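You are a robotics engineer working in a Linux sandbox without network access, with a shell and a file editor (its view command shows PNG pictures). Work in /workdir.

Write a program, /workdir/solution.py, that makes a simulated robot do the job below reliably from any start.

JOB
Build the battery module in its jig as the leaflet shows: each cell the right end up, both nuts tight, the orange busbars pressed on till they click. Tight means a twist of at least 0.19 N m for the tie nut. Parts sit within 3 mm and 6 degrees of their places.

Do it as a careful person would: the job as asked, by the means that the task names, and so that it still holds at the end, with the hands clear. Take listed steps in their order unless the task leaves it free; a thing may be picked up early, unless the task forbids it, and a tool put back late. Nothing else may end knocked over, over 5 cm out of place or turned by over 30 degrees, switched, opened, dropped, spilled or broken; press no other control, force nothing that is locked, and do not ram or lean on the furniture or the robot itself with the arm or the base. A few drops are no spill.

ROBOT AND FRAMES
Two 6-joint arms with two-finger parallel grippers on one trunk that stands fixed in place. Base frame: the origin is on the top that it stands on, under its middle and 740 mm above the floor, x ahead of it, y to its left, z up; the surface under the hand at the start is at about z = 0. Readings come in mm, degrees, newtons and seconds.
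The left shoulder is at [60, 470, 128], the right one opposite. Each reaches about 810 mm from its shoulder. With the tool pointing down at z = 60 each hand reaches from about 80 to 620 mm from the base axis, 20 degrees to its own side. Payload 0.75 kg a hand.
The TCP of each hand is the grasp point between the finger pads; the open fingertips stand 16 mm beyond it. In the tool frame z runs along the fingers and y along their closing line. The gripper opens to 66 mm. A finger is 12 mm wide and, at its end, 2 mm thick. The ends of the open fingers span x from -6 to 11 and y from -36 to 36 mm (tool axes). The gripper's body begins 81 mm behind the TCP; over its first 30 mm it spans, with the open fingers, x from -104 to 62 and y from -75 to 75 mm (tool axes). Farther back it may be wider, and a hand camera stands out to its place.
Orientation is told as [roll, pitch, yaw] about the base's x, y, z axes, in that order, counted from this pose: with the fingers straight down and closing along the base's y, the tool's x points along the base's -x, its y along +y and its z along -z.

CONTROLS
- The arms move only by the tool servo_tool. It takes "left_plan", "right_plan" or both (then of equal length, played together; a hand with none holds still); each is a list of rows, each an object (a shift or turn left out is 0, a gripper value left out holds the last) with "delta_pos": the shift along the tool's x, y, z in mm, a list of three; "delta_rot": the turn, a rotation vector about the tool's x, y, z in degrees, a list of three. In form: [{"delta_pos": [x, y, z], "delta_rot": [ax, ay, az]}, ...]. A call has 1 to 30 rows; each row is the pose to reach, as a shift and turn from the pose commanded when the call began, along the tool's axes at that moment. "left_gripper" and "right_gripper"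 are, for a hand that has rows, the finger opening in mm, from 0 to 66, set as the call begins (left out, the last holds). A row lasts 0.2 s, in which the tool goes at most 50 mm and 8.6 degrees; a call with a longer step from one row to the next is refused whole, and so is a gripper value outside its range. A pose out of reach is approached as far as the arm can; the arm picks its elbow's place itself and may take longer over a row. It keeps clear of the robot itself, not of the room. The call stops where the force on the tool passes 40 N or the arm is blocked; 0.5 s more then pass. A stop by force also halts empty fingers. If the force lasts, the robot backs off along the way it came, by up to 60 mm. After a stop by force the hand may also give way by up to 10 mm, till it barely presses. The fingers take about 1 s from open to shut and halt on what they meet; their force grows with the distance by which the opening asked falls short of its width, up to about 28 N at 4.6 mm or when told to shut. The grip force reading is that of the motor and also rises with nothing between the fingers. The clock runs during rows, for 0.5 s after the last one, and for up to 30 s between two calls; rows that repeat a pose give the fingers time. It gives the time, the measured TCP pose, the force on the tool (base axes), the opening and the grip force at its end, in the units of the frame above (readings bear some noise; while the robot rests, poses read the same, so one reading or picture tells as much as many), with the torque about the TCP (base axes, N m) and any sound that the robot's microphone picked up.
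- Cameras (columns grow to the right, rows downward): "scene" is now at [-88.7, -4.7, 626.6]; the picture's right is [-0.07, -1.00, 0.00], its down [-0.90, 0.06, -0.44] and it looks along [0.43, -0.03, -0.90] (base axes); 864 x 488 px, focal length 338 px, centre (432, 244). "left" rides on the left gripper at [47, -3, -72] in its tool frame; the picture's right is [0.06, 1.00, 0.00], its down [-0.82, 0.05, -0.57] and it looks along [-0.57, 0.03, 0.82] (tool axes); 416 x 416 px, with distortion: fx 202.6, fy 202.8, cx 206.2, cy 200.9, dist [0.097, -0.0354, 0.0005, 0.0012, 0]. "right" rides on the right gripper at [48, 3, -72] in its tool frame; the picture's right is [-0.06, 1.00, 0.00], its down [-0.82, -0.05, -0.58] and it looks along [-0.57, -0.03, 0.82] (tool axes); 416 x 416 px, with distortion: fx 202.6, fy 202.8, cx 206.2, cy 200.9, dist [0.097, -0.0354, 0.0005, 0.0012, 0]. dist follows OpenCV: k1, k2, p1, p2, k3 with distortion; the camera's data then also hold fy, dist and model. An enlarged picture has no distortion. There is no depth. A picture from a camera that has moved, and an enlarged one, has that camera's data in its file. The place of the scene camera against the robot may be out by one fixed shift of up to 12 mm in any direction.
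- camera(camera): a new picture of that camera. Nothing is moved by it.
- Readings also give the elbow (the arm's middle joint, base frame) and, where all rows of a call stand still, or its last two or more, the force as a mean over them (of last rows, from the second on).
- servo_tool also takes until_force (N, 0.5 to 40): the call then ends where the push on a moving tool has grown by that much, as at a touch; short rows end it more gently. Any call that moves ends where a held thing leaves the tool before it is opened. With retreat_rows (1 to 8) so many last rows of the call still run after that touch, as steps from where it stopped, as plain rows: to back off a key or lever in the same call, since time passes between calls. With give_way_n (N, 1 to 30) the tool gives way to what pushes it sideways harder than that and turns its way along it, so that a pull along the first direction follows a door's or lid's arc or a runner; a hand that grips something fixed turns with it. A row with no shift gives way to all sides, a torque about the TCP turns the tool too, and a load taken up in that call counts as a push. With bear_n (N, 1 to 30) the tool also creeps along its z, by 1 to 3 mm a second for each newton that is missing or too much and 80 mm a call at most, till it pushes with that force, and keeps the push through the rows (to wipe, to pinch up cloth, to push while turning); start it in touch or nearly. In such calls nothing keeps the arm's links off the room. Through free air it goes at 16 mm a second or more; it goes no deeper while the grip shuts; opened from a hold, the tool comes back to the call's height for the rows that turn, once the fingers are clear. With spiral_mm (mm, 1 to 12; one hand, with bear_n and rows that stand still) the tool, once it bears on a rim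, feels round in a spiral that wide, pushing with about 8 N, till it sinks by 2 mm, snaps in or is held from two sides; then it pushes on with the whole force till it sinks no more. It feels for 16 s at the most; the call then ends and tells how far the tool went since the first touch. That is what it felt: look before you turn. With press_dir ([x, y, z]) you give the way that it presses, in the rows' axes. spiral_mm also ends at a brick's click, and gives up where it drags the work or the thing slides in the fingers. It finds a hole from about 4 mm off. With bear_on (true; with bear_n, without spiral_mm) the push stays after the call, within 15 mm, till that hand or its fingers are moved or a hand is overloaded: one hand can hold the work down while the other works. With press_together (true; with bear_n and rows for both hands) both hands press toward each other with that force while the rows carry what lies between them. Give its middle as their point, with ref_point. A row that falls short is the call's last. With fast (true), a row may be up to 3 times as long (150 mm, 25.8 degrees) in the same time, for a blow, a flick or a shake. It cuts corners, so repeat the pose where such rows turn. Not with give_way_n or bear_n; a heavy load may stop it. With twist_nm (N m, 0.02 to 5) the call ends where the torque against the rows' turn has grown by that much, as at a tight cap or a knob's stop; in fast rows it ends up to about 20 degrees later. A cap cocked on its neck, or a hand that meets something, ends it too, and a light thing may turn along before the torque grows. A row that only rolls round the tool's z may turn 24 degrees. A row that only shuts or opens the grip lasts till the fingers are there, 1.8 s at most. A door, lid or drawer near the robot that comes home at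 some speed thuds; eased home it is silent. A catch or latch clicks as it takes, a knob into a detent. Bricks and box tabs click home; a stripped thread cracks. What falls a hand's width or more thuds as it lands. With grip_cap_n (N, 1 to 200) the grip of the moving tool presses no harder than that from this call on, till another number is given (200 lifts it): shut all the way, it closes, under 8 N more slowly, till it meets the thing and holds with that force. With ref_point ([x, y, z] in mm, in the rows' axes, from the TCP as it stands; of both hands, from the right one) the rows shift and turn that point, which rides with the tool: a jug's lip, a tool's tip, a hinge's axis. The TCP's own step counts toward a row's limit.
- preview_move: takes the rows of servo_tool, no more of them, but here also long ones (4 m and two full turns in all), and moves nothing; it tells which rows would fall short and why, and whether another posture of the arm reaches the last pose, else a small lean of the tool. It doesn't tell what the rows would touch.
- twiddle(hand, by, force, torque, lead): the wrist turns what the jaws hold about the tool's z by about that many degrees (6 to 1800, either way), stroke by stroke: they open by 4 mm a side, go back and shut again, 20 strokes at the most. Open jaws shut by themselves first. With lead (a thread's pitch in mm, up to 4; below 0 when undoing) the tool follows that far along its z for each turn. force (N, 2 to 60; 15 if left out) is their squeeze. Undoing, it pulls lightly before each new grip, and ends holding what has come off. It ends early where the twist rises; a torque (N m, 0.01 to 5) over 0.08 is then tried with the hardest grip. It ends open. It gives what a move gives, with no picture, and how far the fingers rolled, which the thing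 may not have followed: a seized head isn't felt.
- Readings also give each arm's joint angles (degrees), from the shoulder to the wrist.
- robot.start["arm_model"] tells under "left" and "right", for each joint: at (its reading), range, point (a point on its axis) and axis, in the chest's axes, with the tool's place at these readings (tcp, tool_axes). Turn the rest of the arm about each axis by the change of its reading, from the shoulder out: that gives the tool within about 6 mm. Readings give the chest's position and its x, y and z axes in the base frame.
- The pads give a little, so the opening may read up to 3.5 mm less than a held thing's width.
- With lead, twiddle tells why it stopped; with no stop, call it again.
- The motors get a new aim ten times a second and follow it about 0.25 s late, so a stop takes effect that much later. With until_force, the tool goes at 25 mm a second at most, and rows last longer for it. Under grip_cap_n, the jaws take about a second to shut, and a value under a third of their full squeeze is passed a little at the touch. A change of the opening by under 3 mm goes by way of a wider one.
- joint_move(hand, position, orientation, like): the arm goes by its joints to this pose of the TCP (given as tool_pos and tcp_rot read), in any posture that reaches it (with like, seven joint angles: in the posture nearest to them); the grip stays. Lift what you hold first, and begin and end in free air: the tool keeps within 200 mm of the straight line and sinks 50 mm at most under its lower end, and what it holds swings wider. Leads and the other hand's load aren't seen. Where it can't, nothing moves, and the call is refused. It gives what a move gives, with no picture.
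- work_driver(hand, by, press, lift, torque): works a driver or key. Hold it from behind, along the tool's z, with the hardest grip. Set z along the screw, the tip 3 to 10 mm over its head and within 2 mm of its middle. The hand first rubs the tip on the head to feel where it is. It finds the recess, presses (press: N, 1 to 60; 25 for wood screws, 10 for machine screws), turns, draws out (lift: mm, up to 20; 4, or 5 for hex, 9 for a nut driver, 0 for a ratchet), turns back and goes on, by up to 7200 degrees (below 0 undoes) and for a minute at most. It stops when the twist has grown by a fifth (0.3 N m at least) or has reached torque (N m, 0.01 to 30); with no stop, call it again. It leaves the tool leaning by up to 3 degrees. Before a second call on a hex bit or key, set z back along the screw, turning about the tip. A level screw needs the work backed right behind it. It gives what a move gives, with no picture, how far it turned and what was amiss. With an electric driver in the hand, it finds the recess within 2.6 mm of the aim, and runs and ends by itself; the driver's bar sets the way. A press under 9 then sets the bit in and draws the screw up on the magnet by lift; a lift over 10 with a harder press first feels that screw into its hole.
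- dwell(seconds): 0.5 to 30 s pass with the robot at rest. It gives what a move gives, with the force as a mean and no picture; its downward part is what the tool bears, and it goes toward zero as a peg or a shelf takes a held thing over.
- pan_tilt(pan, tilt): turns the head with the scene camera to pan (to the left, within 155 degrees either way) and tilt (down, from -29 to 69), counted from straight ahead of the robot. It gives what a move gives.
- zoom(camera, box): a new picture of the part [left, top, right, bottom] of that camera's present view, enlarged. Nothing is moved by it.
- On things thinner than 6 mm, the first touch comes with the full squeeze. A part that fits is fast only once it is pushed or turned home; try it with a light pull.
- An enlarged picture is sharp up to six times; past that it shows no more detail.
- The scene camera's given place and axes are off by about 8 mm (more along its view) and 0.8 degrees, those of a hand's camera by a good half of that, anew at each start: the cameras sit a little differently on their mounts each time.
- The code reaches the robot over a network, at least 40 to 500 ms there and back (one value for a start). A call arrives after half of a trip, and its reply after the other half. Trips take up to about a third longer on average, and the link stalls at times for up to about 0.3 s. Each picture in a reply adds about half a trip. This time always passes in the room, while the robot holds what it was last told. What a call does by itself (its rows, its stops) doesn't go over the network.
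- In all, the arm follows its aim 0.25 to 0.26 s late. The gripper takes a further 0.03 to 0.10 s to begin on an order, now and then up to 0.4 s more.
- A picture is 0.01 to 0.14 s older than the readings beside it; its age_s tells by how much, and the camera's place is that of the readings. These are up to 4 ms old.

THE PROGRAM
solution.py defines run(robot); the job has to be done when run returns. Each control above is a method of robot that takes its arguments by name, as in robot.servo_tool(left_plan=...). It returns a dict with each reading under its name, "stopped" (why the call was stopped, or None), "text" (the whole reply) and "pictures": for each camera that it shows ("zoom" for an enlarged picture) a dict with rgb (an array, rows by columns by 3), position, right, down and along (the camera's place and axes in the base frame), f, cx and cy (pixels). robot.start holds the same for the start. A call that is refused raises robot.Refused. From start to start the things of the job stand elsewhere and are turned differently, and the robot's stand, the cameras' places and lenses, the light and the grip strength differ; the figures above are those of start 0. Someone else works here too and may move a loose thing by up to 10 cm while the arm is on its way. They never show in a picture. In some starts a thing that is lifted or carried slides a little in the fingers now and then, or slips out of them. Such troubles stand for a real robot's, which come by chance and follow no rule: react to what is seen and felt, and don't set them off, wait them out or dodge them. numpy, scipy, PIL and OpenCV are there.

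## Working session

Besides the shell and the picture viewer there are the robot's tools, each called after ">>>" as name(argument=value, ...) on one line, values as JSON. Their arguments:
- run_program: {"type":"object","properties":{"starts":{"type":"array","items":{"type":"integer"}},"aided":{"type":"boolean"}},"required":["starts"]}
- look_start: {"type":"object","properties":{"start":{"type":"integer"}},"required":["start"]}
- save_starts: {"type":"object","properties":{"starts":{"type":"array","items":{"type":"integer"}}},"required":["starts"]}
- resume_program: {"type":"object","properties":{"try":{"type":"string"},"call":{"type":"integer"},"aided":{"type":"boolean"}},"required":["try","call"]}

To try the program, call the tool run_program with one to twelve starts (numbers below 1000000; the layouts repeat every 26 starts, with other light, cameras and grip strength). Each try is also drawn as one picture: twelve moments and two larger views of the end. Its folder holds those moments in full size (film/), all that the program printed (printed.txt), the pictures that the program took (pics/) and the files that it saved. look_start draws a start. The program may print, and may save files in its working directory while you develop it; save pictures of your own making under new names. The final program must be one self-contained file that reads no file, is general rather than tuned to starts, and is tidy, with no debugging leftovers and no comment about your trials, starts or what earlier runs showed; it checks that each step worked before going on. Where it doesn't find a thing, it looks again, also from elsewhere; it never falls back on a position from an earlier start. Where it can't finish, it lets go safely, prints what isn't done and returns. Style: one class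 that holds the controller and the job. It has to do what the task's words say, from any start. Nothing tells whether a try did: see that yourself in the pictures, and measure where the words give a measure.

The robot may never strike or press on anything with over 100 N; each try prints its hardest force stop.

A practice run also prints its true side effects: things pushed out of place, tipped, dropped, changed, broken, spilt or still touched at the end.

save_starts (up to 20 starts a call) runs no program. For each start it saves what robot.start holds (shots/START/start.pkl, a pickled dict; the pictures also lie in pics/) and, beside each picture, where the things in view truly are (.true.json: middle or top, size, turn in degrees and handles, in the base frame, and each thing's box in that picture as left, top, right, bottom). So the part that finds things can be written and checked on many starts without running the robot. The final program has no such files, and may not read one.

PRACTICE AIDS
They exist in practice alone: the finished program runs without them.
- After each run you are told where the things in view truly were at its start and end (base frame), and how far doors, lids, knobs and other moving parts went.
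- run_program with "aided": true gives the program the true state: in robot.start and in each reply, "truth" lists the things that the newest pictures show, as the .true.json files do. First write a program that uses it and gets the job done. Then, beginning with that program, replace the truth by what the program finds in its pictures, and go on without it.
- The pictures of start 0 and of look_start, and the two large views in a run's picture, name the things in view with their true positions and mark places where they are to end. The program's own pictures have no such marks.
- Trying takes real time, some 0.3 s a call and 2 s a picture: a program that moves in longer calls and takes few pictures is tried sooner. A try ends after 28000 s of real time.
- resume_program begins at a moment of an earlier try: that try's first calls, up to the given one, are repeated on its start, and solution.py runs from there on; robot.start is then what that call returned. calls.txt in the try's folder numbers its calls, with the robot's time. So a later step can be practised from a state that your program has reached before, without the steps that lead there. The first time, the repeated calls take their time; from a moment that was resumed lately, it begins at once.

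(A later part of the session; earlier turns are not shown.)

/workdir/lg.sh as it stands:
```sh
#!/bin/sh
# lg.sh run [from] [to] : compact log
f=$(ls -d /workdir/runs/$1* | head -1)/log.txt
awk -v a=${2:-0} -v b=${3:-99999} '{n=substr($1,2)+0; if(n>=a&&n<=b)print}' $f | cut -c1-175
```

```bash
cd /workdir; for s in 6 7 9; do echo == $s; ./lg.sh 033_start$s | grep -E '\*\*' | grep -B7 -E 'MISHAP a (plus|minus)' | cut -c1-120 | head -27; done
```

```text
== 6
[287] ** lowered 11 [ 0.46  0.54 17.35  0.24  0.56 -0.  ]
[290] ** in hand [27.98 -0.42 61.74  0.6  27.01  0.32] 20.0
[294] ** in hand [28.62 -0.29 61.39  0.49 27.79  0.44] 20.0
[294] ** lowered 11 [ 0.17  0.57 17.51  0.13  0.02  0.14]
[297] ** in hand [29.48 -0.1  60.84  0.35 28.55  0.55] 20.0
[304] ** in hand [29.38  0.09 60.9   0.2  28.43  0.63] 20.0
[304] ** lowered 11 [ 1.02  0.71 16.2   0.36 -0.83 -0.23]
[305] ** MISHAP a plus-up cell it catches on its way in
== 7
[148] ** in hand [12.11  0.04 68.83 -0.1   8.91 -0.25] 19.7
[151] ** in hand [11.98  0.22 68.57 -0.26  8.68 -0.21] 19.7
[156] ** in hand [12.73  0.27 68.44 -0.3   9.31 -0.19] 19.7
[156] ** lowered 11 [-1.39 -0.69 11.79  0.03  0.71  0.08]
[158] ** in hand [13.82  0.19 68.2  -0.24 10.35 -0.25] 19.7
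[158] ** lowered -2 [-0.73 -0.14  0.94 -0.18  0.82  0.07]
[161] ** verified minus [-2.47  0.84  3.31  1.07  1.68 -0.22] 2.6 3.3
[161] ** MISHAP a minus-up cell it does not sit in its place
--
[245] ** in hand [18.67  1.25 65.83 -1.29 14.5  -0.08] 19.9
[247] ** in hand [18.64  1.34 65.59 -1.38 14.32 -0.09] 19.9
[251] ** in hand [19.68  1.33 65.3  -1.37 15.35 -0.12] 19.9
[251] ** lowered 11 [-1.02 -0.6  11.62  0.1   0.91 -0.07]
[253] ** in hand [20.85  1.22 65.04 -1.29 16.55 -0.22] 19.9
[253] ** lowered -2 [-1.26 -0.25  1.2   0.13  1.15  0.19]
[256] ** verified minus [-0.96 -0.17  3.05  0.4   0.47  0.23] 1.0 3.0
[256] ** MISHAP a minus-up cell it does not sit in its place
--
[465] ** in hand [12.94  0.87 69.43 -1.02  8.08 -1.91] 19.8
[467] ** in hand [14.26  0.83 69.17 -1.    9.17 -1.96] 19.8
[477] ** in hand [14.89  0.7  68.99 -0.9   9.71 -2.04] 19.8
[477] ** lowered 11 [-1.66 -0.91 12.32 -0.26  0.64  0.21]
[479] ** in hand [15.26  0.46 68.73 -0.69 10.2  -2.18] 19.8
[479] ** lowered -2 [ 0.27 -0.28  1.58 -0.23  0.24  0.49]
[482] ** verified plus [-1.69  0.12  4.05  0.51  0.91  0.2 ] 1.7 4.1
[482] ** MISHAP a plus-up cell it does not sit in its place
--
== 9
[228] ** lowered 11 [ 0.99  0.86 16.94  0.12  0.69  0.13]
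[231] ** in hand [30.33 -1.05 60.21  1.27 28.63  1.19] 19.9
[234] ** in hand [30.81 -0.96 60.01  1.19 29.25  1.28] 19.9
[234] ** lowered 11 [ 2.92  2.42 18.36  0.43 -0.41  0.13]
[237] ** in hand [30.86 -0.85 59.89  1.1  29.29  1.33] 19.9
[239] ** in hand [32.36 -0.86 59.05  1.13 31.13  1.31] 19.9
[239] ** lowered 11 [ 0.63  1.46 16.55  0.26  1.04  0.17]
[240] ** MISHAP a minus-up cell it catches on its way in
```

```bash
cd /workdir && ls && wc -l src/*.py && cat build.sh && cat src/a_geom.py src/c_parts.py
```

```text
__pycache__
build.sh
crop.py
dev.py
devtail.py
e1.py
e2.py
e3.py
ed.py
fd.py
fitdims.py
kin.py
lg.sh
lib.py
mont.py
old
pics
runs
shots
solution.py
src
start0
t1.py
t10.py
t11.py
t12.py
t13.py
t14.py
t15.py
t16.py
t17.py
t18.py
t19.py
t2.pkl
t2.py
t20.py
t21.py
t22.py
t23.py
t24.py
t25.py
t26.py
t3.py
t4.py
t5.py
t6.py
t7.py
t8.py
t9.py
tools.py
vlog.py
x1.py
x2.py
x3.py
   88 src/a_geom.py
   65 src/b2_fit.py
  221 src/b_vision.py
  174 src/c_parts.py
  135 src/d_kin.py
  306 src/e_core.py
  117 src/f_job.py
  333 src/g_steps.py
 1439 total
#!/bin/sh
# build.sh [tail files...] : concatenates the sources into solution.py
cd /workdir && cat src/a_geom.py src/b_vision.py src/b2_fit.py src/c_parts.py src/d_kin.py src/e_core.py src/f_job.py src/g_steps.py "$@" > solution.py && python -m py_compile solution.py
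"""Builds the battery module in its jig, in the leaflet's order.

Every part has a model of its edges.  One Kalman filter holds the poses of the parts and the errors
of the arms and cameras, and each picture corrects it by matching those edges.  The arms are steered
joint by joint, with a lead that takes up their friction.  Lengths are in mm, angles in degrees.
"""
from collections import Counter
from types import SimpleNamespace as Record

import cv2
import numpy as np
from scipy.spatial import ConvexHull
from scipy.spatial.transform import Rotation

X, Y, Z = np.eye(3)
DOWN = np.diag([-1.0, 1.0, -1.0])  # the tool's axes at roll = pitch = yaw = 0
RAD = np.pi / 180


# ---------------------------------------------------------------- poses (4 x 4 matrices)

def norm(v):
    return float(np.linalg.norm(v))


def skew(v):
    return np.array([[0, -v[2], v[1]], [v[2], 0, -v[0]], [-v[1], v[0], 0.0]])


def rot(vector):
    angle = norm(vector)
    K = skew(vector) / max(angle, 1e-12)
    return np.eye(3) + np.sin(angle * RAD) * K + (1 - np.cos(angle * RAD)) * K @ K


def pose(at=(0, 0, 0), axes=None, yaw=0.0):
    T = np.eye(4)
    T[:3, :3] = rot(yaw * Z) if axes is None else axes
    T[:3, 3] = at
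    return T


def inv(T):
    return pose(-T[:3, :3].T @ T[:3, 3], T[:3, :3].T)


def apply(T, points):
    return np.asarray(points, float) @ T[:3, :3].T + T[:3, 3]


def nudge(T, step):
    """T shifted by step[:3] and turned about its own origin by step[3:], in the outer axes."""
    return pose(T[:3, 3] + step[:3], rot(step[3:]) @ T[:3, :3])


def gap(A, B):
    """The step that nudges B onto A."""
    turn = Rotation.from_matrix(A[:3, :3] @ B[:3, :3].T).as_rotvec(degrees=True)
    return np.r_[A[:3, 3] - B[:3, 3], turn]


def lever(arm):
    """Turns a step about one point into the same step about a point that lies `arm` further."""
    L = np.eye(6)
    L[:3, 3:] = -skew(arm) * RAD
    return L


def turned(R):
    """Turns a step into other axes."""
    return np.kron(np.eye(2), R)


def raised(T, height):
    return pose(T[:3, 3] + height * Z, T[:3, :3])


def heading(v):
    return float(np.degrees(np.arctan2(v[1], v[0])))


def wrap(angle):
    return (angle + 180.0) % 360.0 - 180.0


def lean(T):
    """The angle between the z axis of T and the upright."""
    return float(np.degrees(np.arccos(np.clip(T[2, 2], -1, 1))))


# ---------------------------------------------------------------- the parts
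# A part's origin is under its middle; x runs from the jig's red end to its black end.

JIG_TOP, HOLDER_TOP, SOCKET_FLOOR, SHOULDER, STUD_TOP = 10.0, 22.0, 4.0, 65.0, 93.0
COLUMNS, ROWS, STUDS = (np.arange(6) - 2.5) * 26.0, (-18.0, 18.0), (-106.0, 106.0)
CELL_LENGTH, PLATE_HEIGHT, UPPER_HEIGHT, NUT_HEIGHT, BUSBAR_HEIGHT = 70.0, 42.0, 14.0, 17.0, 24.0
SOCKETS = [(x, y) for x in COLUMNS for y in ROWS]


def jig_model():
    red, black = ((-129.7, -122), (-14, 14), (10, 20.5)), ((122, 129.7), (-14, 14), (10, 20.5))
    edges = [top((-135.2, 135.2), (-51.2, 51.2), JIG_TOP, LIGHT, step=4),
             outline(*red, RED, 'X', 2), outline(*black, DARK, 'x', 2)]
    edges += [ring((x, y, 13.2), 2.1, DARK, 8, least=0.49) for x in (-126, 126) for y in (-42, 42)]
    guides = [box((x - 9, x + 9), y, (10, 20)) for x in (-66, 66) for y in ((-40, -31), (31, 40))]
    return model(edges, [box((-136, 136), (-52, 52), (0, JIG_TOP)), box(*red), box(*black)] + guides)


def lower_model():
    body = (-80, 80), (-30.5, 30.5), (0, HOLDER_TOP)
    red, black = ((-120, -80), (-15, 15), (0, 21)), ((80, 120), (-15, 15), (0, 21))
    edges = [outline(*body, DARK), outline(*red, RED, 'X', 2), outline(*black, DARK, 'x')]
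    for x, y in SOCKETS:
        edges += [ring((x, y, HOLDER_TOP), 12.3, DARK, 14), ring((x, y, 4.1), 4.9, WARM, 8, least=0.88)]
    posts = [cylinder(x, r, z) for x in STUDS for r, z in ((6, (21, SHOULDER)), (3, (SHOULDER, STUD_TOP)))]
    tab = box((84, 90, 96, 116), (-11, -5, 5, 11), (21,))
    marks = [(tab * (-1, 1, 1), True), (tab, False)]
    return model(edges, [box(*body), box(*red), box(*black)] + posts, marks=marks)


def upper_model():
    body, tabs = ((-80, 80), (-30.5, 30.5)), ((-120, 120), (-15, 15))
    edges = [top(*body, UPPER_HEIGHT, LIGHT, 'yY'), top((-120, -82), tabs[1], UPPER_HEIGHT, LIGHT, 'xyY'),
             top((82, 120), tabs[1], UPPER_HEIGHT, LIGHT, 'XyY')]
    edges += [top(body[0], y, UPPER_HEIGHT, LIGHT, 'xX') for y in ((-30, -16), (16, 30))]
    edges += [ring((x, y, UPPER_HEIGHT), 5.4, DARK, 12) for x, y in SOCKETS]
    edges += [ring((x, 0, UPPER_HEIGHT), 3.4, DARK, 10) for x in STUDS]
    return model(edges, [box(*body, (0, UPPER_HEIGHT)), box(*tabs, (0, UPPER_HEIGHT))])


def cell_model(plus_up):
    """A cell as it stands; its plus end has a red cap."""
    flank = np.arange(1.5, 69, 2.5)
    cap = flank > 60 if plus_up else flank < 10
    if plus_up:
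        edges = [ring((0, 0, 69.3), 10.45, RED, 28, rim=True), ring((0, 0, 69.8), 4.4, LIGHT, 16),
                 faint(ring((0, 0, 0.5), 10.4, GREEN, 28, -Z, True))]
    else:
        edges = [ring((0, 0, 69.7), 10.45, GREEN, 28, rim=True), ring((0, 0, 70), 8.6, GREEN, 24, own=1),
                 faint(ring((0, 0, 1.3), 10.4, RED, 28, -Z, True))]
    flanks = [(0, 10.5, flank[cap], RED), (0, 10.5, flank[~cap], GREEN)]
    return model(edges, [cylinder(0, 10.5, (0.5, 69.5))], flanks, [(cylinder(0, 7.5, (69.5,)), plus_up)])


def plate_model():
    """The plate has a pink pad on each side."""
    face = (-98.4, 98.4), (-5.5, 5.5), PLATE_HEIGHT - 0.2, LIGHT
    edges = [top(*face, 'yY'), top(*face, 'xX', 1.5)]
    for side in (-1, 1):
        edges += [line((-75, 6 * side, 1.8), (75, 6 * side, 1.8), Z, side * Y, RED)]
        edges += [line((x, 6 * side, 4), (x, 6 * side, 38), -np.sign(x) * X, side * Y, RED, step=2) for x in (-78.3, 78.3)]
    return model(edges, [box((-98.5, 98.5), (-5.6, 5.6), (0, PLATE_HEIGHT))], bevel=1.0)


def nut_model():
    """The nut's knurled body stands on a narrow collar."""
    edges = [ring((0, 0, NUT_HEIGHT - 0.3), 12.7, WARM, 36, rim=True), ring((0, 0, 6.2), 12.7, WARM, 36, -Z, True),
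             ring((0, 0, NUT_HEIGHT), 4.2, DARK, 8)]
    solids = [cylinder(0, 12.7, (6, NUT_HEIGHT)), cylinder(0, 7, (0, 6))]
    return model(edges, solids, [(0, 12.7, np.arange(7.5, 16, 1.5), WARM)])


def busbar_model():
    """The busbar's sheet stands on four pegs and has a handle."""
    sheet, handle = ((-23.9, 23.9), (-26.9, 26.9), (5, 9.7)), ((-6.8, 6.8), (-17.8, 17.8), (9.7, BUSBAR_HEIGHT))
    pegs = box((-17, 17), (-22, 22), (0, 5))
    return model([outline(*sheet, RED, step=2), faint(outline(*handle, RED, 'z'))], [box(*sheet), box(*handle), pegs])


def finger_model(opening):
    """The two wedge-shaped fingers and the hand behind them, in the tool's frame."""
    edges = []
    solids = [box((-30, 33), (-75, 75), (-111, -81)), box((-35, 35), (-40, 40), (-230, -111)),
              box((-104, -35), (-28, 28), (-165, -85))]
    for side in (-1, 1):
        def at(x, y, back):
            return x, side * (opening / 2 + y), 16.0 - back
        edges += [line(at(7.9, 1.8, 0), at(14.9, 16.1, 34), -Z - X, -Z, DARK, step=1.5),
                  line(at(-2.0, 0, 0), at(-14.3, 3.4, 34), side * Y, -Z, DARK, step=1.5),
                  line(at(-1.0, 0, 0), at(6.9, 0, 0), side * Y, -Z, DARK, step=1.0)]
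        wedge = [at(x, y, 0) for x in (-2, 7.9) for y in (0, 1.8)]
        wedge += [at(x, y, 52) for x in (-20.8, 18.7) for y in (5.2, 23.6)]
        solids += [np.array(wedge), np.array([at(x, y, b) for x in (-27, 33) for y in (6, 27) for b in (54, 97)])]
    return model(edges, solids)


def leaflet_model():
    """The leaflet's stand, with its origin in the middle of its foot; it leans back along x."""
    edges = [line((0, -210, 0), (0, 210, 0), X, Z, LIGHT, step=8)]
    edges += [line((3, y, 4), (40, y, 61), -np.sign(y) * Y, Z, LIGHT) for y in (-214, 214)]
    return model(edges, [np.array([(x, y, z) for x, z in ((0, 0), (165, 253), (330, 0)) for y in (-214, 214)])])


def stand_model():
    """The robot's pole and the feet of its arms."""
    feet = [cylinder(60, r, (0, z)) + y * Y for y in (-470, 470) for r, z in ((120, 20), (108, 70), (70, 190))]
    return model([ring((0, 0, 0), 45, DARK)], [cylinder(0, 50, (0, 20)), cylinder(0, 35, (0, 600))] + feet)


MODELS = dict(leaflet=leaflet_model(), stand=stand_model(), jig=jig_model(), lower=lower_model(), upper=upper_model(),
              plus=cell_model(True), minus=cell_model(False), plate=plate_model(), nut=nut_model(),
              busbar=busbar_model())


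def sought(level, yaws, grid, slack, rock, floor=-99.0):
    """A kind of part rests at a level, give or take `slack` mm and `rock` degrees; below `floor` it is hidden."""
    spin = 20.0 if len(yaws) > 1 else 0.0
    return dict(level=level, yaws=yaws, grid=grid, floor=floor, resting=[30.0, 30.0, slack, rock, rock, spin])


def held(width, opening, pad, top, mass, grips, spins):
    """The fingers close along the part's y at the height `pad`.

    A grip is a tilt of the hand and a shift from the part's middle, both toward the camera; the first is the best.
    """
    return dict(width=width, opening=opening, pad=pad, top=top, mass=mass, grips=grips, spins=spins)


def fitted(approach, mouth, stages, play, ends=(0,), rest=0.0):
    """Heights over the seat: where the part arrives, where it may catch, where it is lowered to, where it rests.

    At its mouth, the points `ends` along its underside have to be right within `play` mm.
    """
    return dict(approach=approach, mouth=mouth, stages=stages, play=play, keys=box(ends, (0,), (0,)), rest=rest)


ANY_SPIN = range(0, 360, 20)
CENTRED = [(tilt, 0) for tilt in (8, 0, 14, 20, 26, 32)]
ANYWHERE = [(tilt, shift) for shift in (0, -25, 25) for tilt, _ in CENTRED]
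BETWEEN_POSTS = [(12, 0), (6, 0), (17, 0), (12, -20), (12, -35), (22, -35), (6, 18), (0, 30), (-8, 38)]
CELL = Record(**sought(4, [0], 1.0, 0.4, 1.0, 28.0), **held(21, 33, 59, CELL_LENGTH, 0.05, CENTRED, ANY_SPIN),
              **fitted(82, 18, (11, -2), 0.7))
KINDS = dict(  # in the order in which they are sought
    jig=Record(**sought(0, range(-130, -49, 2), 2.0, 0.2, 0.05)),
    leaflet=Record(**sought(0, range(-30, 31, 2), 4.0, 6.0, 1.0)),
    lower=Record(**sought(0, range(0, 360, 3), 2.0, 0.2, 0.1), **held(61, 66, 11, HOLDER_TOP, 0.1, BETWEEN_POSTS, (0,)),
                 **fitted(45, 10, (2, -3), 1.0, (-100, 100))),
    upper=Record(**sought(0, range(0, 180, 3), 2.0, 0.2, 0.1), **held(61, 66, 9, UPPER_HEIGHT, 0.05, ANYWHERE, (0, 180)),
                 **fitted(50, 28, (20, 10, -3), 0.8, STUDS)),
    plus=CELL,
    minus=CELL,
    plate=Record(**sought(0, range(0, 180, 3), 2.0, 0.2, 0.2), **held(12, 30, 37, PLATE_HEIGHT, 0.1, ANYWHERE, (0, 180)),
                 **fitted(82, 52, (37, 21), 0.8, (-85, 85))),
    busbar=Record(**sought(5, range(0, 180, 6), 2.0, 1.5, 3.0), **held(36, 47, 18, BUSBAR_HEIGHT, 0, CENTRED, (0, 180)),
                  **fitted(30, 5, (-3, -8, -14, -20), 0.8, (-13, 13))),
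    nut=Record(**sought(0, [0], 1.0, 0.2, 0.2), **held(26, 38, 11, NUT_HEIGHT, 0, [(0, 0)], ANY_SPIN),
               **fitted(40, 14, (3,), 0.8, rest=6.0)))


def places(name, kind, on, spots):
    return [Record(name=name, kind=kind, on=on, seat=pose(spot)) for spot in spots]


LEAFLET = (places('the lower holder', 'lower', 'jig', [JIG_TOP * Z])
           + places('a minus-up cell', 'minus', 'lower', box(COLUMNS[4::-2], ROWS, [SOCKET_FLOOR]))
           + places('a plus-up cell', 'plus', 'lower', box(COLUMNS[5::-2], ROWS, [SOCKET_FLOOR]))
           + places('the cooling plate', 'plate', 'lower', [HOLDER_TOP * Z])
           + places('the upper holder', 'upper', 'lower', [SHOULDER * Z])
           + places('a tie nut', 'nut', 'upper', box(STUDS[::-1], [0], [UPPER_HEIGHT]))
           + places('a busbar', 'busbar', 'upper', box((-52, 0, 52), [0], [UPPER_HEIGHT - 4.5])))
PITCH, STROKE = 1.0, 170.0  # of the nuts' thread, and of the wrist that turns them
TIGHT = 0.4  # N m as read, which includes the wrist's friction
```

```bash
cd /workdir && cat src/g_steps.py
```

```text
    # ------------------------------------------------------------ taking a part

    def strain(self, arm, T, but=None):
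        """How awkward a pose of the tool is: out of reach, near a joint's end, or near other things."""
        chain, inner = self.as_read(arm, T)
        q = posture(chain, inner)
        miss = norm(gap(inner, forward(chain, q)[0]))
        room = np.minimum(q - chain.low, chain.high - q)
        cost = 200 * miss + np.maximum(8 - room, 0).sum() + 0.5 * max(0.0, 52 - q[2]) + 0.02 * abs(q[5])
        hand = apply(T, HAND)
        for thing in self.parts + [self.stand]:
            if thing is not arm.load and thing is not but:
                cost += max(0.0, 20 + depth_in(thing.shape, apply(inv(self.where(thing)), hand)).max()) ** 2 / 10
        return cost

    def grips_for(self, place):
        """Strain, arm and grip for each way of lowering a part into a place, the handiest first."""
        spec, seat, options = KINDS[place.kind], self.seat(place), []
        for arm in self.arms:
            for side in (0, 180):
                for tilt, shift in spec.grips:
                    grip = grip_pose(place.kind, side, tilt, shift)
                    cost = max(self.strain(arm, raised(seat, height) @ grip) for height in (0, spec.mouth + 15))
                    options.append((cost + 0.5 * abs(tilt - spec.grips[0][0]) + 0.3 * abs(shift), arm, grip))
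        return sorted(options, key=lambda option: option[0])

    def choose(self, part, grips):
        """The one of these grips that is best also for picking the part up, and from which side."""
        best = Record(cost=np.inf)
        for cost, arm, grip in grips:
            for spin in KINDS[part.kind].spins if cost < best.cost - 3 else ():
                T = self.where(part) @ pose(yaw=spin) @ grip
                total = cost + self.strain(arm, T, part) + 10 * sum(norm(gap(T, failed)) < 15 for failed in self.tried)
                if total < best.cost:
                    total = max(total, cost + self.strain(arm, raised(T, 50), part))
                if total < best.cost:
                    best = Record(cost=total, arm=arm, grip=grip, spin=spin)
        self.note('choice', part.kind, best.arm.name, round(best.cost, 1), round(grips[0][0], 1), best.spin, gap(best.grip, pose(axes=DOWN)))  #dev
        return best

    def fetch(self, place):
        """Takes a part for a place, by way of the table if the arm that suits the place cannot reach it."""
        if not self.loose(place.kind):
            raise RuntimeError('none was found')
        part = min(self.loose(place.kind), key=lambda other: norm(gap(self.where(other), self.seat(place))[:3]))
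        grips = self.grips_for(place)
        choice = self.choose(part, grips)
        if choice.cost > grips[0][0] + AWKWARD and is_small(part):
            far = [(0.0, arm, grip_pose(part.kind, 0, 20)) for arm in self.arms]
            self.put_aside(self.take(part, self.choose(part, far)), taker=grips[0][1])
            choice = self.choose(part, grips)
        return self.take(part, choice)

    def spot(self, arm, part):
        """Makes sure that a loose part still is where it was, or very near."""
        for doubt in ([0.5, 0.5, 0, 0, 0, 0.5], [5.0, 5.0, 2.0, 0, 0, 5.0]):
            self.loosen(part, np.multiply(doubt, [1, 1, 1, 1, 1, len(KINDS[part.kind].yaws) > 1]))
            if self.inspect(arm.camera, part, self.around(part, 35)):
                return
        self.doubted.append(self.where(part)[:3, 3])
        self.forget(part)
        raise RuntimeError('it is not where it was seen')

    def take(self, part, choice):
        """Grips a part and lifts it; gives the arm that holds it."""
        arm, spec = choice.arm, KINDS[part.kind]
        part.T = part.T @ pose(yaw=choice.spin)
        low = spec.top - spec.pad + 14

        def goal(height):
            return raised(self.where(part) @ choice.grip, height)
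        self.tried.append(goal(0))
        self.park(but=arm)
        self.travel(arm, goal(low + 45), spec.opening)
        self.spot(arm, part)
        self.move(arm, goal(low))
        self.spot(arm, part)
        self.settle(arm, goal(low), box((0,), (-30, 30), (16,)), 1.0)
        self.move(arm, goal(0), 6.0, free=False)
        self.settle(arm, goal(0), [16 * Z], 1.0)
        self.grip(arm, 0)
        self.note('gripped', arm.opening, self.reply[arm.name + '_grasp_force'], gap(self.where(arm.tool), goal(0)))  #dev
        if part.T[2, 3] < JIG_TOP - 2:
            part.home = part.T
        arm.load, part.floor, part.grip = part, -99.0, choice.grip
        self.hand_over(part, arm.tool)
        self.loosen(part, [0.7, 1.2, 0.7, 1.2, 1.2, 1.2], PAD)
        self.lift(arm, 45)
        self.check_load(arm)
        return arm

    def holds(self, arm):
        width = KINDS[arm.load.kind].width
        return width - 5 < arm.opening < width + 2

    def check_load(self, arm, place=None):
        """Measures anew how the load sits in the fingers, where it may have slid, and where its place is."""
        part = arm.load
        if not self.holds(arm):
            raise RuntimeError('it is not in the hand')
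        points = self.around(part)
        if place:
            points = np.vstack([points, apply(self.seat(place), box((-40, 40), (-40, 40), (20,)))])
        for doubt in ([0.3, 0.1, 0.3, 0.15, 0.7, 0.15], [4.0, 0.3, 4.0, 0.7, 8.0, 0.7]):
            self.loosen(part, doubt, PAD)
            seen = self.inspect(arm.camera, part, points)
            if part.kind == 'plate' and place:  # the hand's camera sees it only end-on
                seen = self.inspect(self.head, part, np.vstack([points, self.around(self.built['jig'])]))
            if seen:
                self.note('in hand', gap(part.T, pose(axes=DOWN)), arm.opening)  #dev
                return
        raise RuntimeError('it sits badly in the hand')

    # ------------------------------------------------------------ setting it down

    def seat(self, place):
        return self.where(self.built[place.on]) @ place.seat

    def misfit(self, part, place):
        """How far the ends of a part's underside are from their places: sideways and upward."""
        keys = KINDS[part.kind].keys
        misses = apply(inv(self.seat(place)) @ self.where(part), keys) - keys
        return np.linalg.norm(misses[:, :2], axis=1).max(), misses[:, 2].max()

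    def over(self, arm, seat, height):
        """The tool's pose that holds its load so high over a seat."""
        return raised(seat, height) @ inv(arm.load.T)

    def line_up(self, arm, place, height, tolerance):
        self.check_load(arm, place)
        goal = self.over(arm, self.seat(place), height)
        if lean(arm.load.grip @ arm.load.T) > 15 or self.strain(arm, goal) > 150:
            raise RuntimeError('it has turned too far in the hand')
        self.settle(arm, goal, apply(arm.load.T, KINDS[place.kind].keys), tolerance)

    def feed_in(self, arm, place):
        """Lowers the load into its place; where it catches, lifts it and aims anew, and then a little aside."""
        spec = KINDS[place.kind]
        self.travel(arm, self.over(arm, self.seat(place), spec.approach))
        self.line_up(arm, place, spec.approach, 2.5)
        for aside in (0 * X, 0 * X, X, -X, Y, -Y):
            aim = Record(kind=place.kind, on=place.on, seat=place.seat @ pose(aside))
            self.move(arm, self.over(arm, self.seat(aim), spec.mouth + 4), 10.0, free=False)
            self.line_up(arm, aim, spec.mouth + 4, spec.play)
            if self.press_on(arm, aim) if place.kind == 'busbar' else self.slide_in(arm, aim):
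                return
            self.lift(arm, max(0.0, spec.mouth + 4 - self.misfit(arm.load, place)[1]) + 2)
            self.loosen(arm.tool, WOBBLE)
        raise RuntimeError('it catches on its way in')

    def slide_in(self, arm, place):
        """Whether the load goes all the way down; one that catches may slide or turn in the fingers."""
        spec = KINDS[place.kind]
        for height in spec.stages:
            self.move(arm, self.over(arm, self.seat(place), height), 4.0, free=False)
            self.check_load(arm, place)
            self.note('lowered', height, gap(inv(self.seat(place)) @ self.where(arm.load), np.eye(4)))  #dev
            if self.misfit(arm.load, place)[1] > max(height, spec.rest) + 3.5 or lean(self.where(arm.load)) > 7:
                return False
        return True

    def press_on(self, arm, place):
        """Whether the load clicks on; after the click it gets one more push."""
        for height in KINDS[place.kind].stages:
            self.move(arm, self.over(arm, self.seat(place), height), 4.0, free=False)
            self.note('pressed', height, gap(inv(self.seat(place)) @ self.where(arm.load), np.eye(4)))  #dev
            if self.clicked:
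                self.move(arm, self.over(arm, self.seat(place), height - 7), 4.0, free=False)
                self.lift(arm, 0.0)
                return True
        return False

    def release(self, arm, parent):
        part = arm.load
        self.hand_over(part, parent)
        self.grip(arm, min(66.0, KINDS[part.kind].width + (4 if part.kind == 'plate' else 6)))
        self.loosen(part, [1.0, 1.0, 1.5, 1.0, 1.0, 1.0])
        self.loosen(arm.tool, 0.5 * WOBBLE)
        arm.load = None

    def put_aside(self, arm, taker=None):
        """Stands the load on the table: a big part where it lay, a small one where the taker can reach it."""
        part = arm.load

        def toward(other, spot):
            return heading(other.chain.points[0] - spot)

        def cost(seat):
            taking = taker and self.strain(taker, hand_pose(seat[:3, 3] + 30 * Z, toward(taker, seat[:3, 3])))
            return self.strain(arm, self.over(arm, seat, 0)) + (taking or 0.0)
        seats = [pose(spot, yaw=toward(arm, spot) - heading(part.T[0, :3])) for spot in self.bare_spots()
                 ] if is_small(part) else []
        seat = min(seats or [part.home, part.home @ pose(yaw=180)], key=cost)
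        self.note('aside', seat[:3, 3], cost(seat), len(seats))  #dev
        self.travel(arm, self.over(arm, seat, 25))
        self.match(self.picture(arm.camera, self.around(part)), part)
        self.settle(arm, self.over(arm, seat, 25), [part.T[:3, 3]], 2.0)
        self.move(arm, self.over(arm, seat, -4), 5.0, free=False)
        self.release(arm, None)
        self.put(part, None, pose(part.T[:3, 3] * (1, 1, 0) + seat[2, 3] * Z, seat[:3, :3]), [3, 3, 0.2, 0.2, 0.2, 2])
        self.lift(arm, 45)

    # ------------------------------------------------------------ the nuts

    def screw_down(self, nut, place):
        """Turns a nut that sits on its stud, stroke by stroke, until it is tight."""
        spec, arm = KINDS['nut'], self.grips_for(place)[0][1]
        self.put(nut, nut.parent, raised(place.seat, self.misfit(nut, place)[1]), [0.2, 0.2, 1.0, 0.2, 0.2, 0.0])
        behind = heading(arm.chain.points[0] - self.seat(place)[:3, 3])
        grip = grip_pose('nut', behind + STROKE / 2 - heading(self.seat(place)[:3, 0]), 0)
        self.park(but=arm)
        self.travel(arm, raised(self.where(nut) @ grip, 22), spec.opening)
        if not self.inspect(arm.camera, nut, self.around(nut, 50)):
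            self.forget(nut)
            raise RuntimeError('it is not on its stud')
        self.settle(arm, raised(self.where(nut) @ grip, 22), [16 * Z], 1.5)
        self.move(arm, self.where(nut) @ grip, 6.0, free=False)
        for _ in range(int(2 * spec.rest / PITCH * 360 / STROKE)):
            self.settle(arm, self.where(nut) @ grip, [10 * Z], 1.0)
            start, height = arm.aim[5], self.misfit(nut, place)[1]
            self.grip(arm, 0)
            if abs(arm.opening - spec.width) > 5:
                raise RuntimeError('the fingers miss it')
            if height > spec.rest - 1.2:  # a light push until the thread has taken
                self.lift(arm, -2.0)
            tight = not self.roll(arm, STROKE, twist_nm=0.2) and self.tighten(arm)
            self.grip(arm, spec.opening)
            self.roll(arm, arm.sense * (start - arm.aim[5]))
            nut.T = raised(nut.T, -np.clip(height, 0.0, PITCH * STROKE / 360))
            self.loosen(nut, [0, 0, 0.4, 0, 0, 0])
            self.inspect(arm.camera, nut, self.around(nut, 50))
            self.note('nut', gap(nut.T, place.seat))  #dev
            if tight:
                self.lift(arm, 45)
                if self.misfit(nut, place)[1] > 2.5:
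                    raise RuntimeError('it binds before it is down')
                return
        raise RuntimeError('it does not get tight')

    def tighten(self, arm):
        """Turns on in small steps; True once the twist is high enough, or levels off well above what is needed."""
        twists = []
        while len(twists) < 10 and max(twists, default=0.0) < TIGHT:
            self.roll(arm, 2.0)
            twists.append(-forward(arm.chain, arm.q)[0][:3, 2] @ self.reply[arm.name + '_moment'])
        self.note('twists', np.array(twists))  #dev
        return max(twists) > 0.8 * TIGHT

    # ------------------------------------------------------------ the job

    def confirm(self, arm, part, place):
        """Looks whether a part that was let go sits in its place."""
        for doubt in (0.0, 4.0):
            self.loosen(part, doubt * np.ones(6))
            seen = not arm.parked and self.inspect(arm.camera, part, self.around(part, 40))
            if not (seen and is_small(part)):
                self.park()
                seen = self.inspect(self.head, part, self.around(self.built['jig'], 40)) or seen
            if seen:
                sideways, upward = self.misfit(part, place)
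                self.note('verified', place.kind, gap(part.T, place.seat), round(sideways, 1), round(upward, 1))  #dev
                if sideways < 4.5 and upward < KINDS[part.kind].rest + 3.0 and lean(part.T) < 7:
                    return
                self.hand_over(part, None)
                raise RuntimeError('it does not sit in its place')
        self.forget(part)
        raise RuntimeError('it is not seen in its place')

    def install(self, place):
        """One try at a step of the leaflet; a nut that already sits on its stud stays there."""
        if not self.placed:
            arm = self.fetch(place)
            part, self.clicked = arm.load, False
            self.feed_in(arm, place)
            self.release(arm, self.built[place.on])
            if place.kind == 'plate':  # it drops the last bit, since the fingers do not fit between the cells
                part.T = raised(part.T, -self.misfit(part, place)[1])
            self.lift(arm, 45)
            self.confirm(arm, part, place)
            self.placed = part
        if place.kind == 'nut':
            self.screw_down(self.placed, place)
        if place.kind == 'upper':  # the studs leave it no play
            self.put(self.placed, self.placed.parent, place.seat @ pose(yaw=180 * (self.placed.T[0, 0] < 0)), np.zeros(6))
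        self.built[place.kind], self.placed, self.tried = self.placed, None, []

    def empty_hands(self):
        for arm in self.arms:
            if arm.load and self.holds(arm):
                self.put_aside(arm)
            elif not arm.parked:
                if arm.load:
                    self.forget(arm.load)
                    arm.load = None
                self.grip(arm, min(66.0, arm.opening + 10))
                self.lift(arm, 30)
        self.park()

    def set_up(self):
        self.aim_head(0, 62)
        self.survey()
        if not self.loose('jig'):
            raise RuntimeError('the jig was not found')
        self.built['jig'] = self.loose('jig')[0]
        for arm in self.arms:
            self.calibrate(arm)

    def persist(self, name, step):
        """Tries a step until it works, each time anew with empty hands and a fresh look at the table."""
        for attempt in range(TRIES):
            try:
                if attempt:
                    self.empty_hands()
                    self.survey()
                step()
                return True
            except (RuntimeError, self.robot.Refused) as mishap:
                print(f'Trouble with {name}: {mishap}.')
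                self.note('MISHAP', name, mishap)  #dev
        return False

    def build(self):
        if self.built or self.persist('the jig', self.set_up):
            while self.todo and self.persist(self.todo[0].name, lambda: self.install(self.todo[0])):
                self.todo.pop(0)
                self.checkpoint(str(len(LEAFLET) - len(self.todo)))  #dev
        self.persist('clearing the hands', self.empty_hands)
        print('Not done: ' + ', '.join(place.name for place in self.todo) if self.todo else 'The module is built.')


def run(robot):
    Assembler(robot).build()
```

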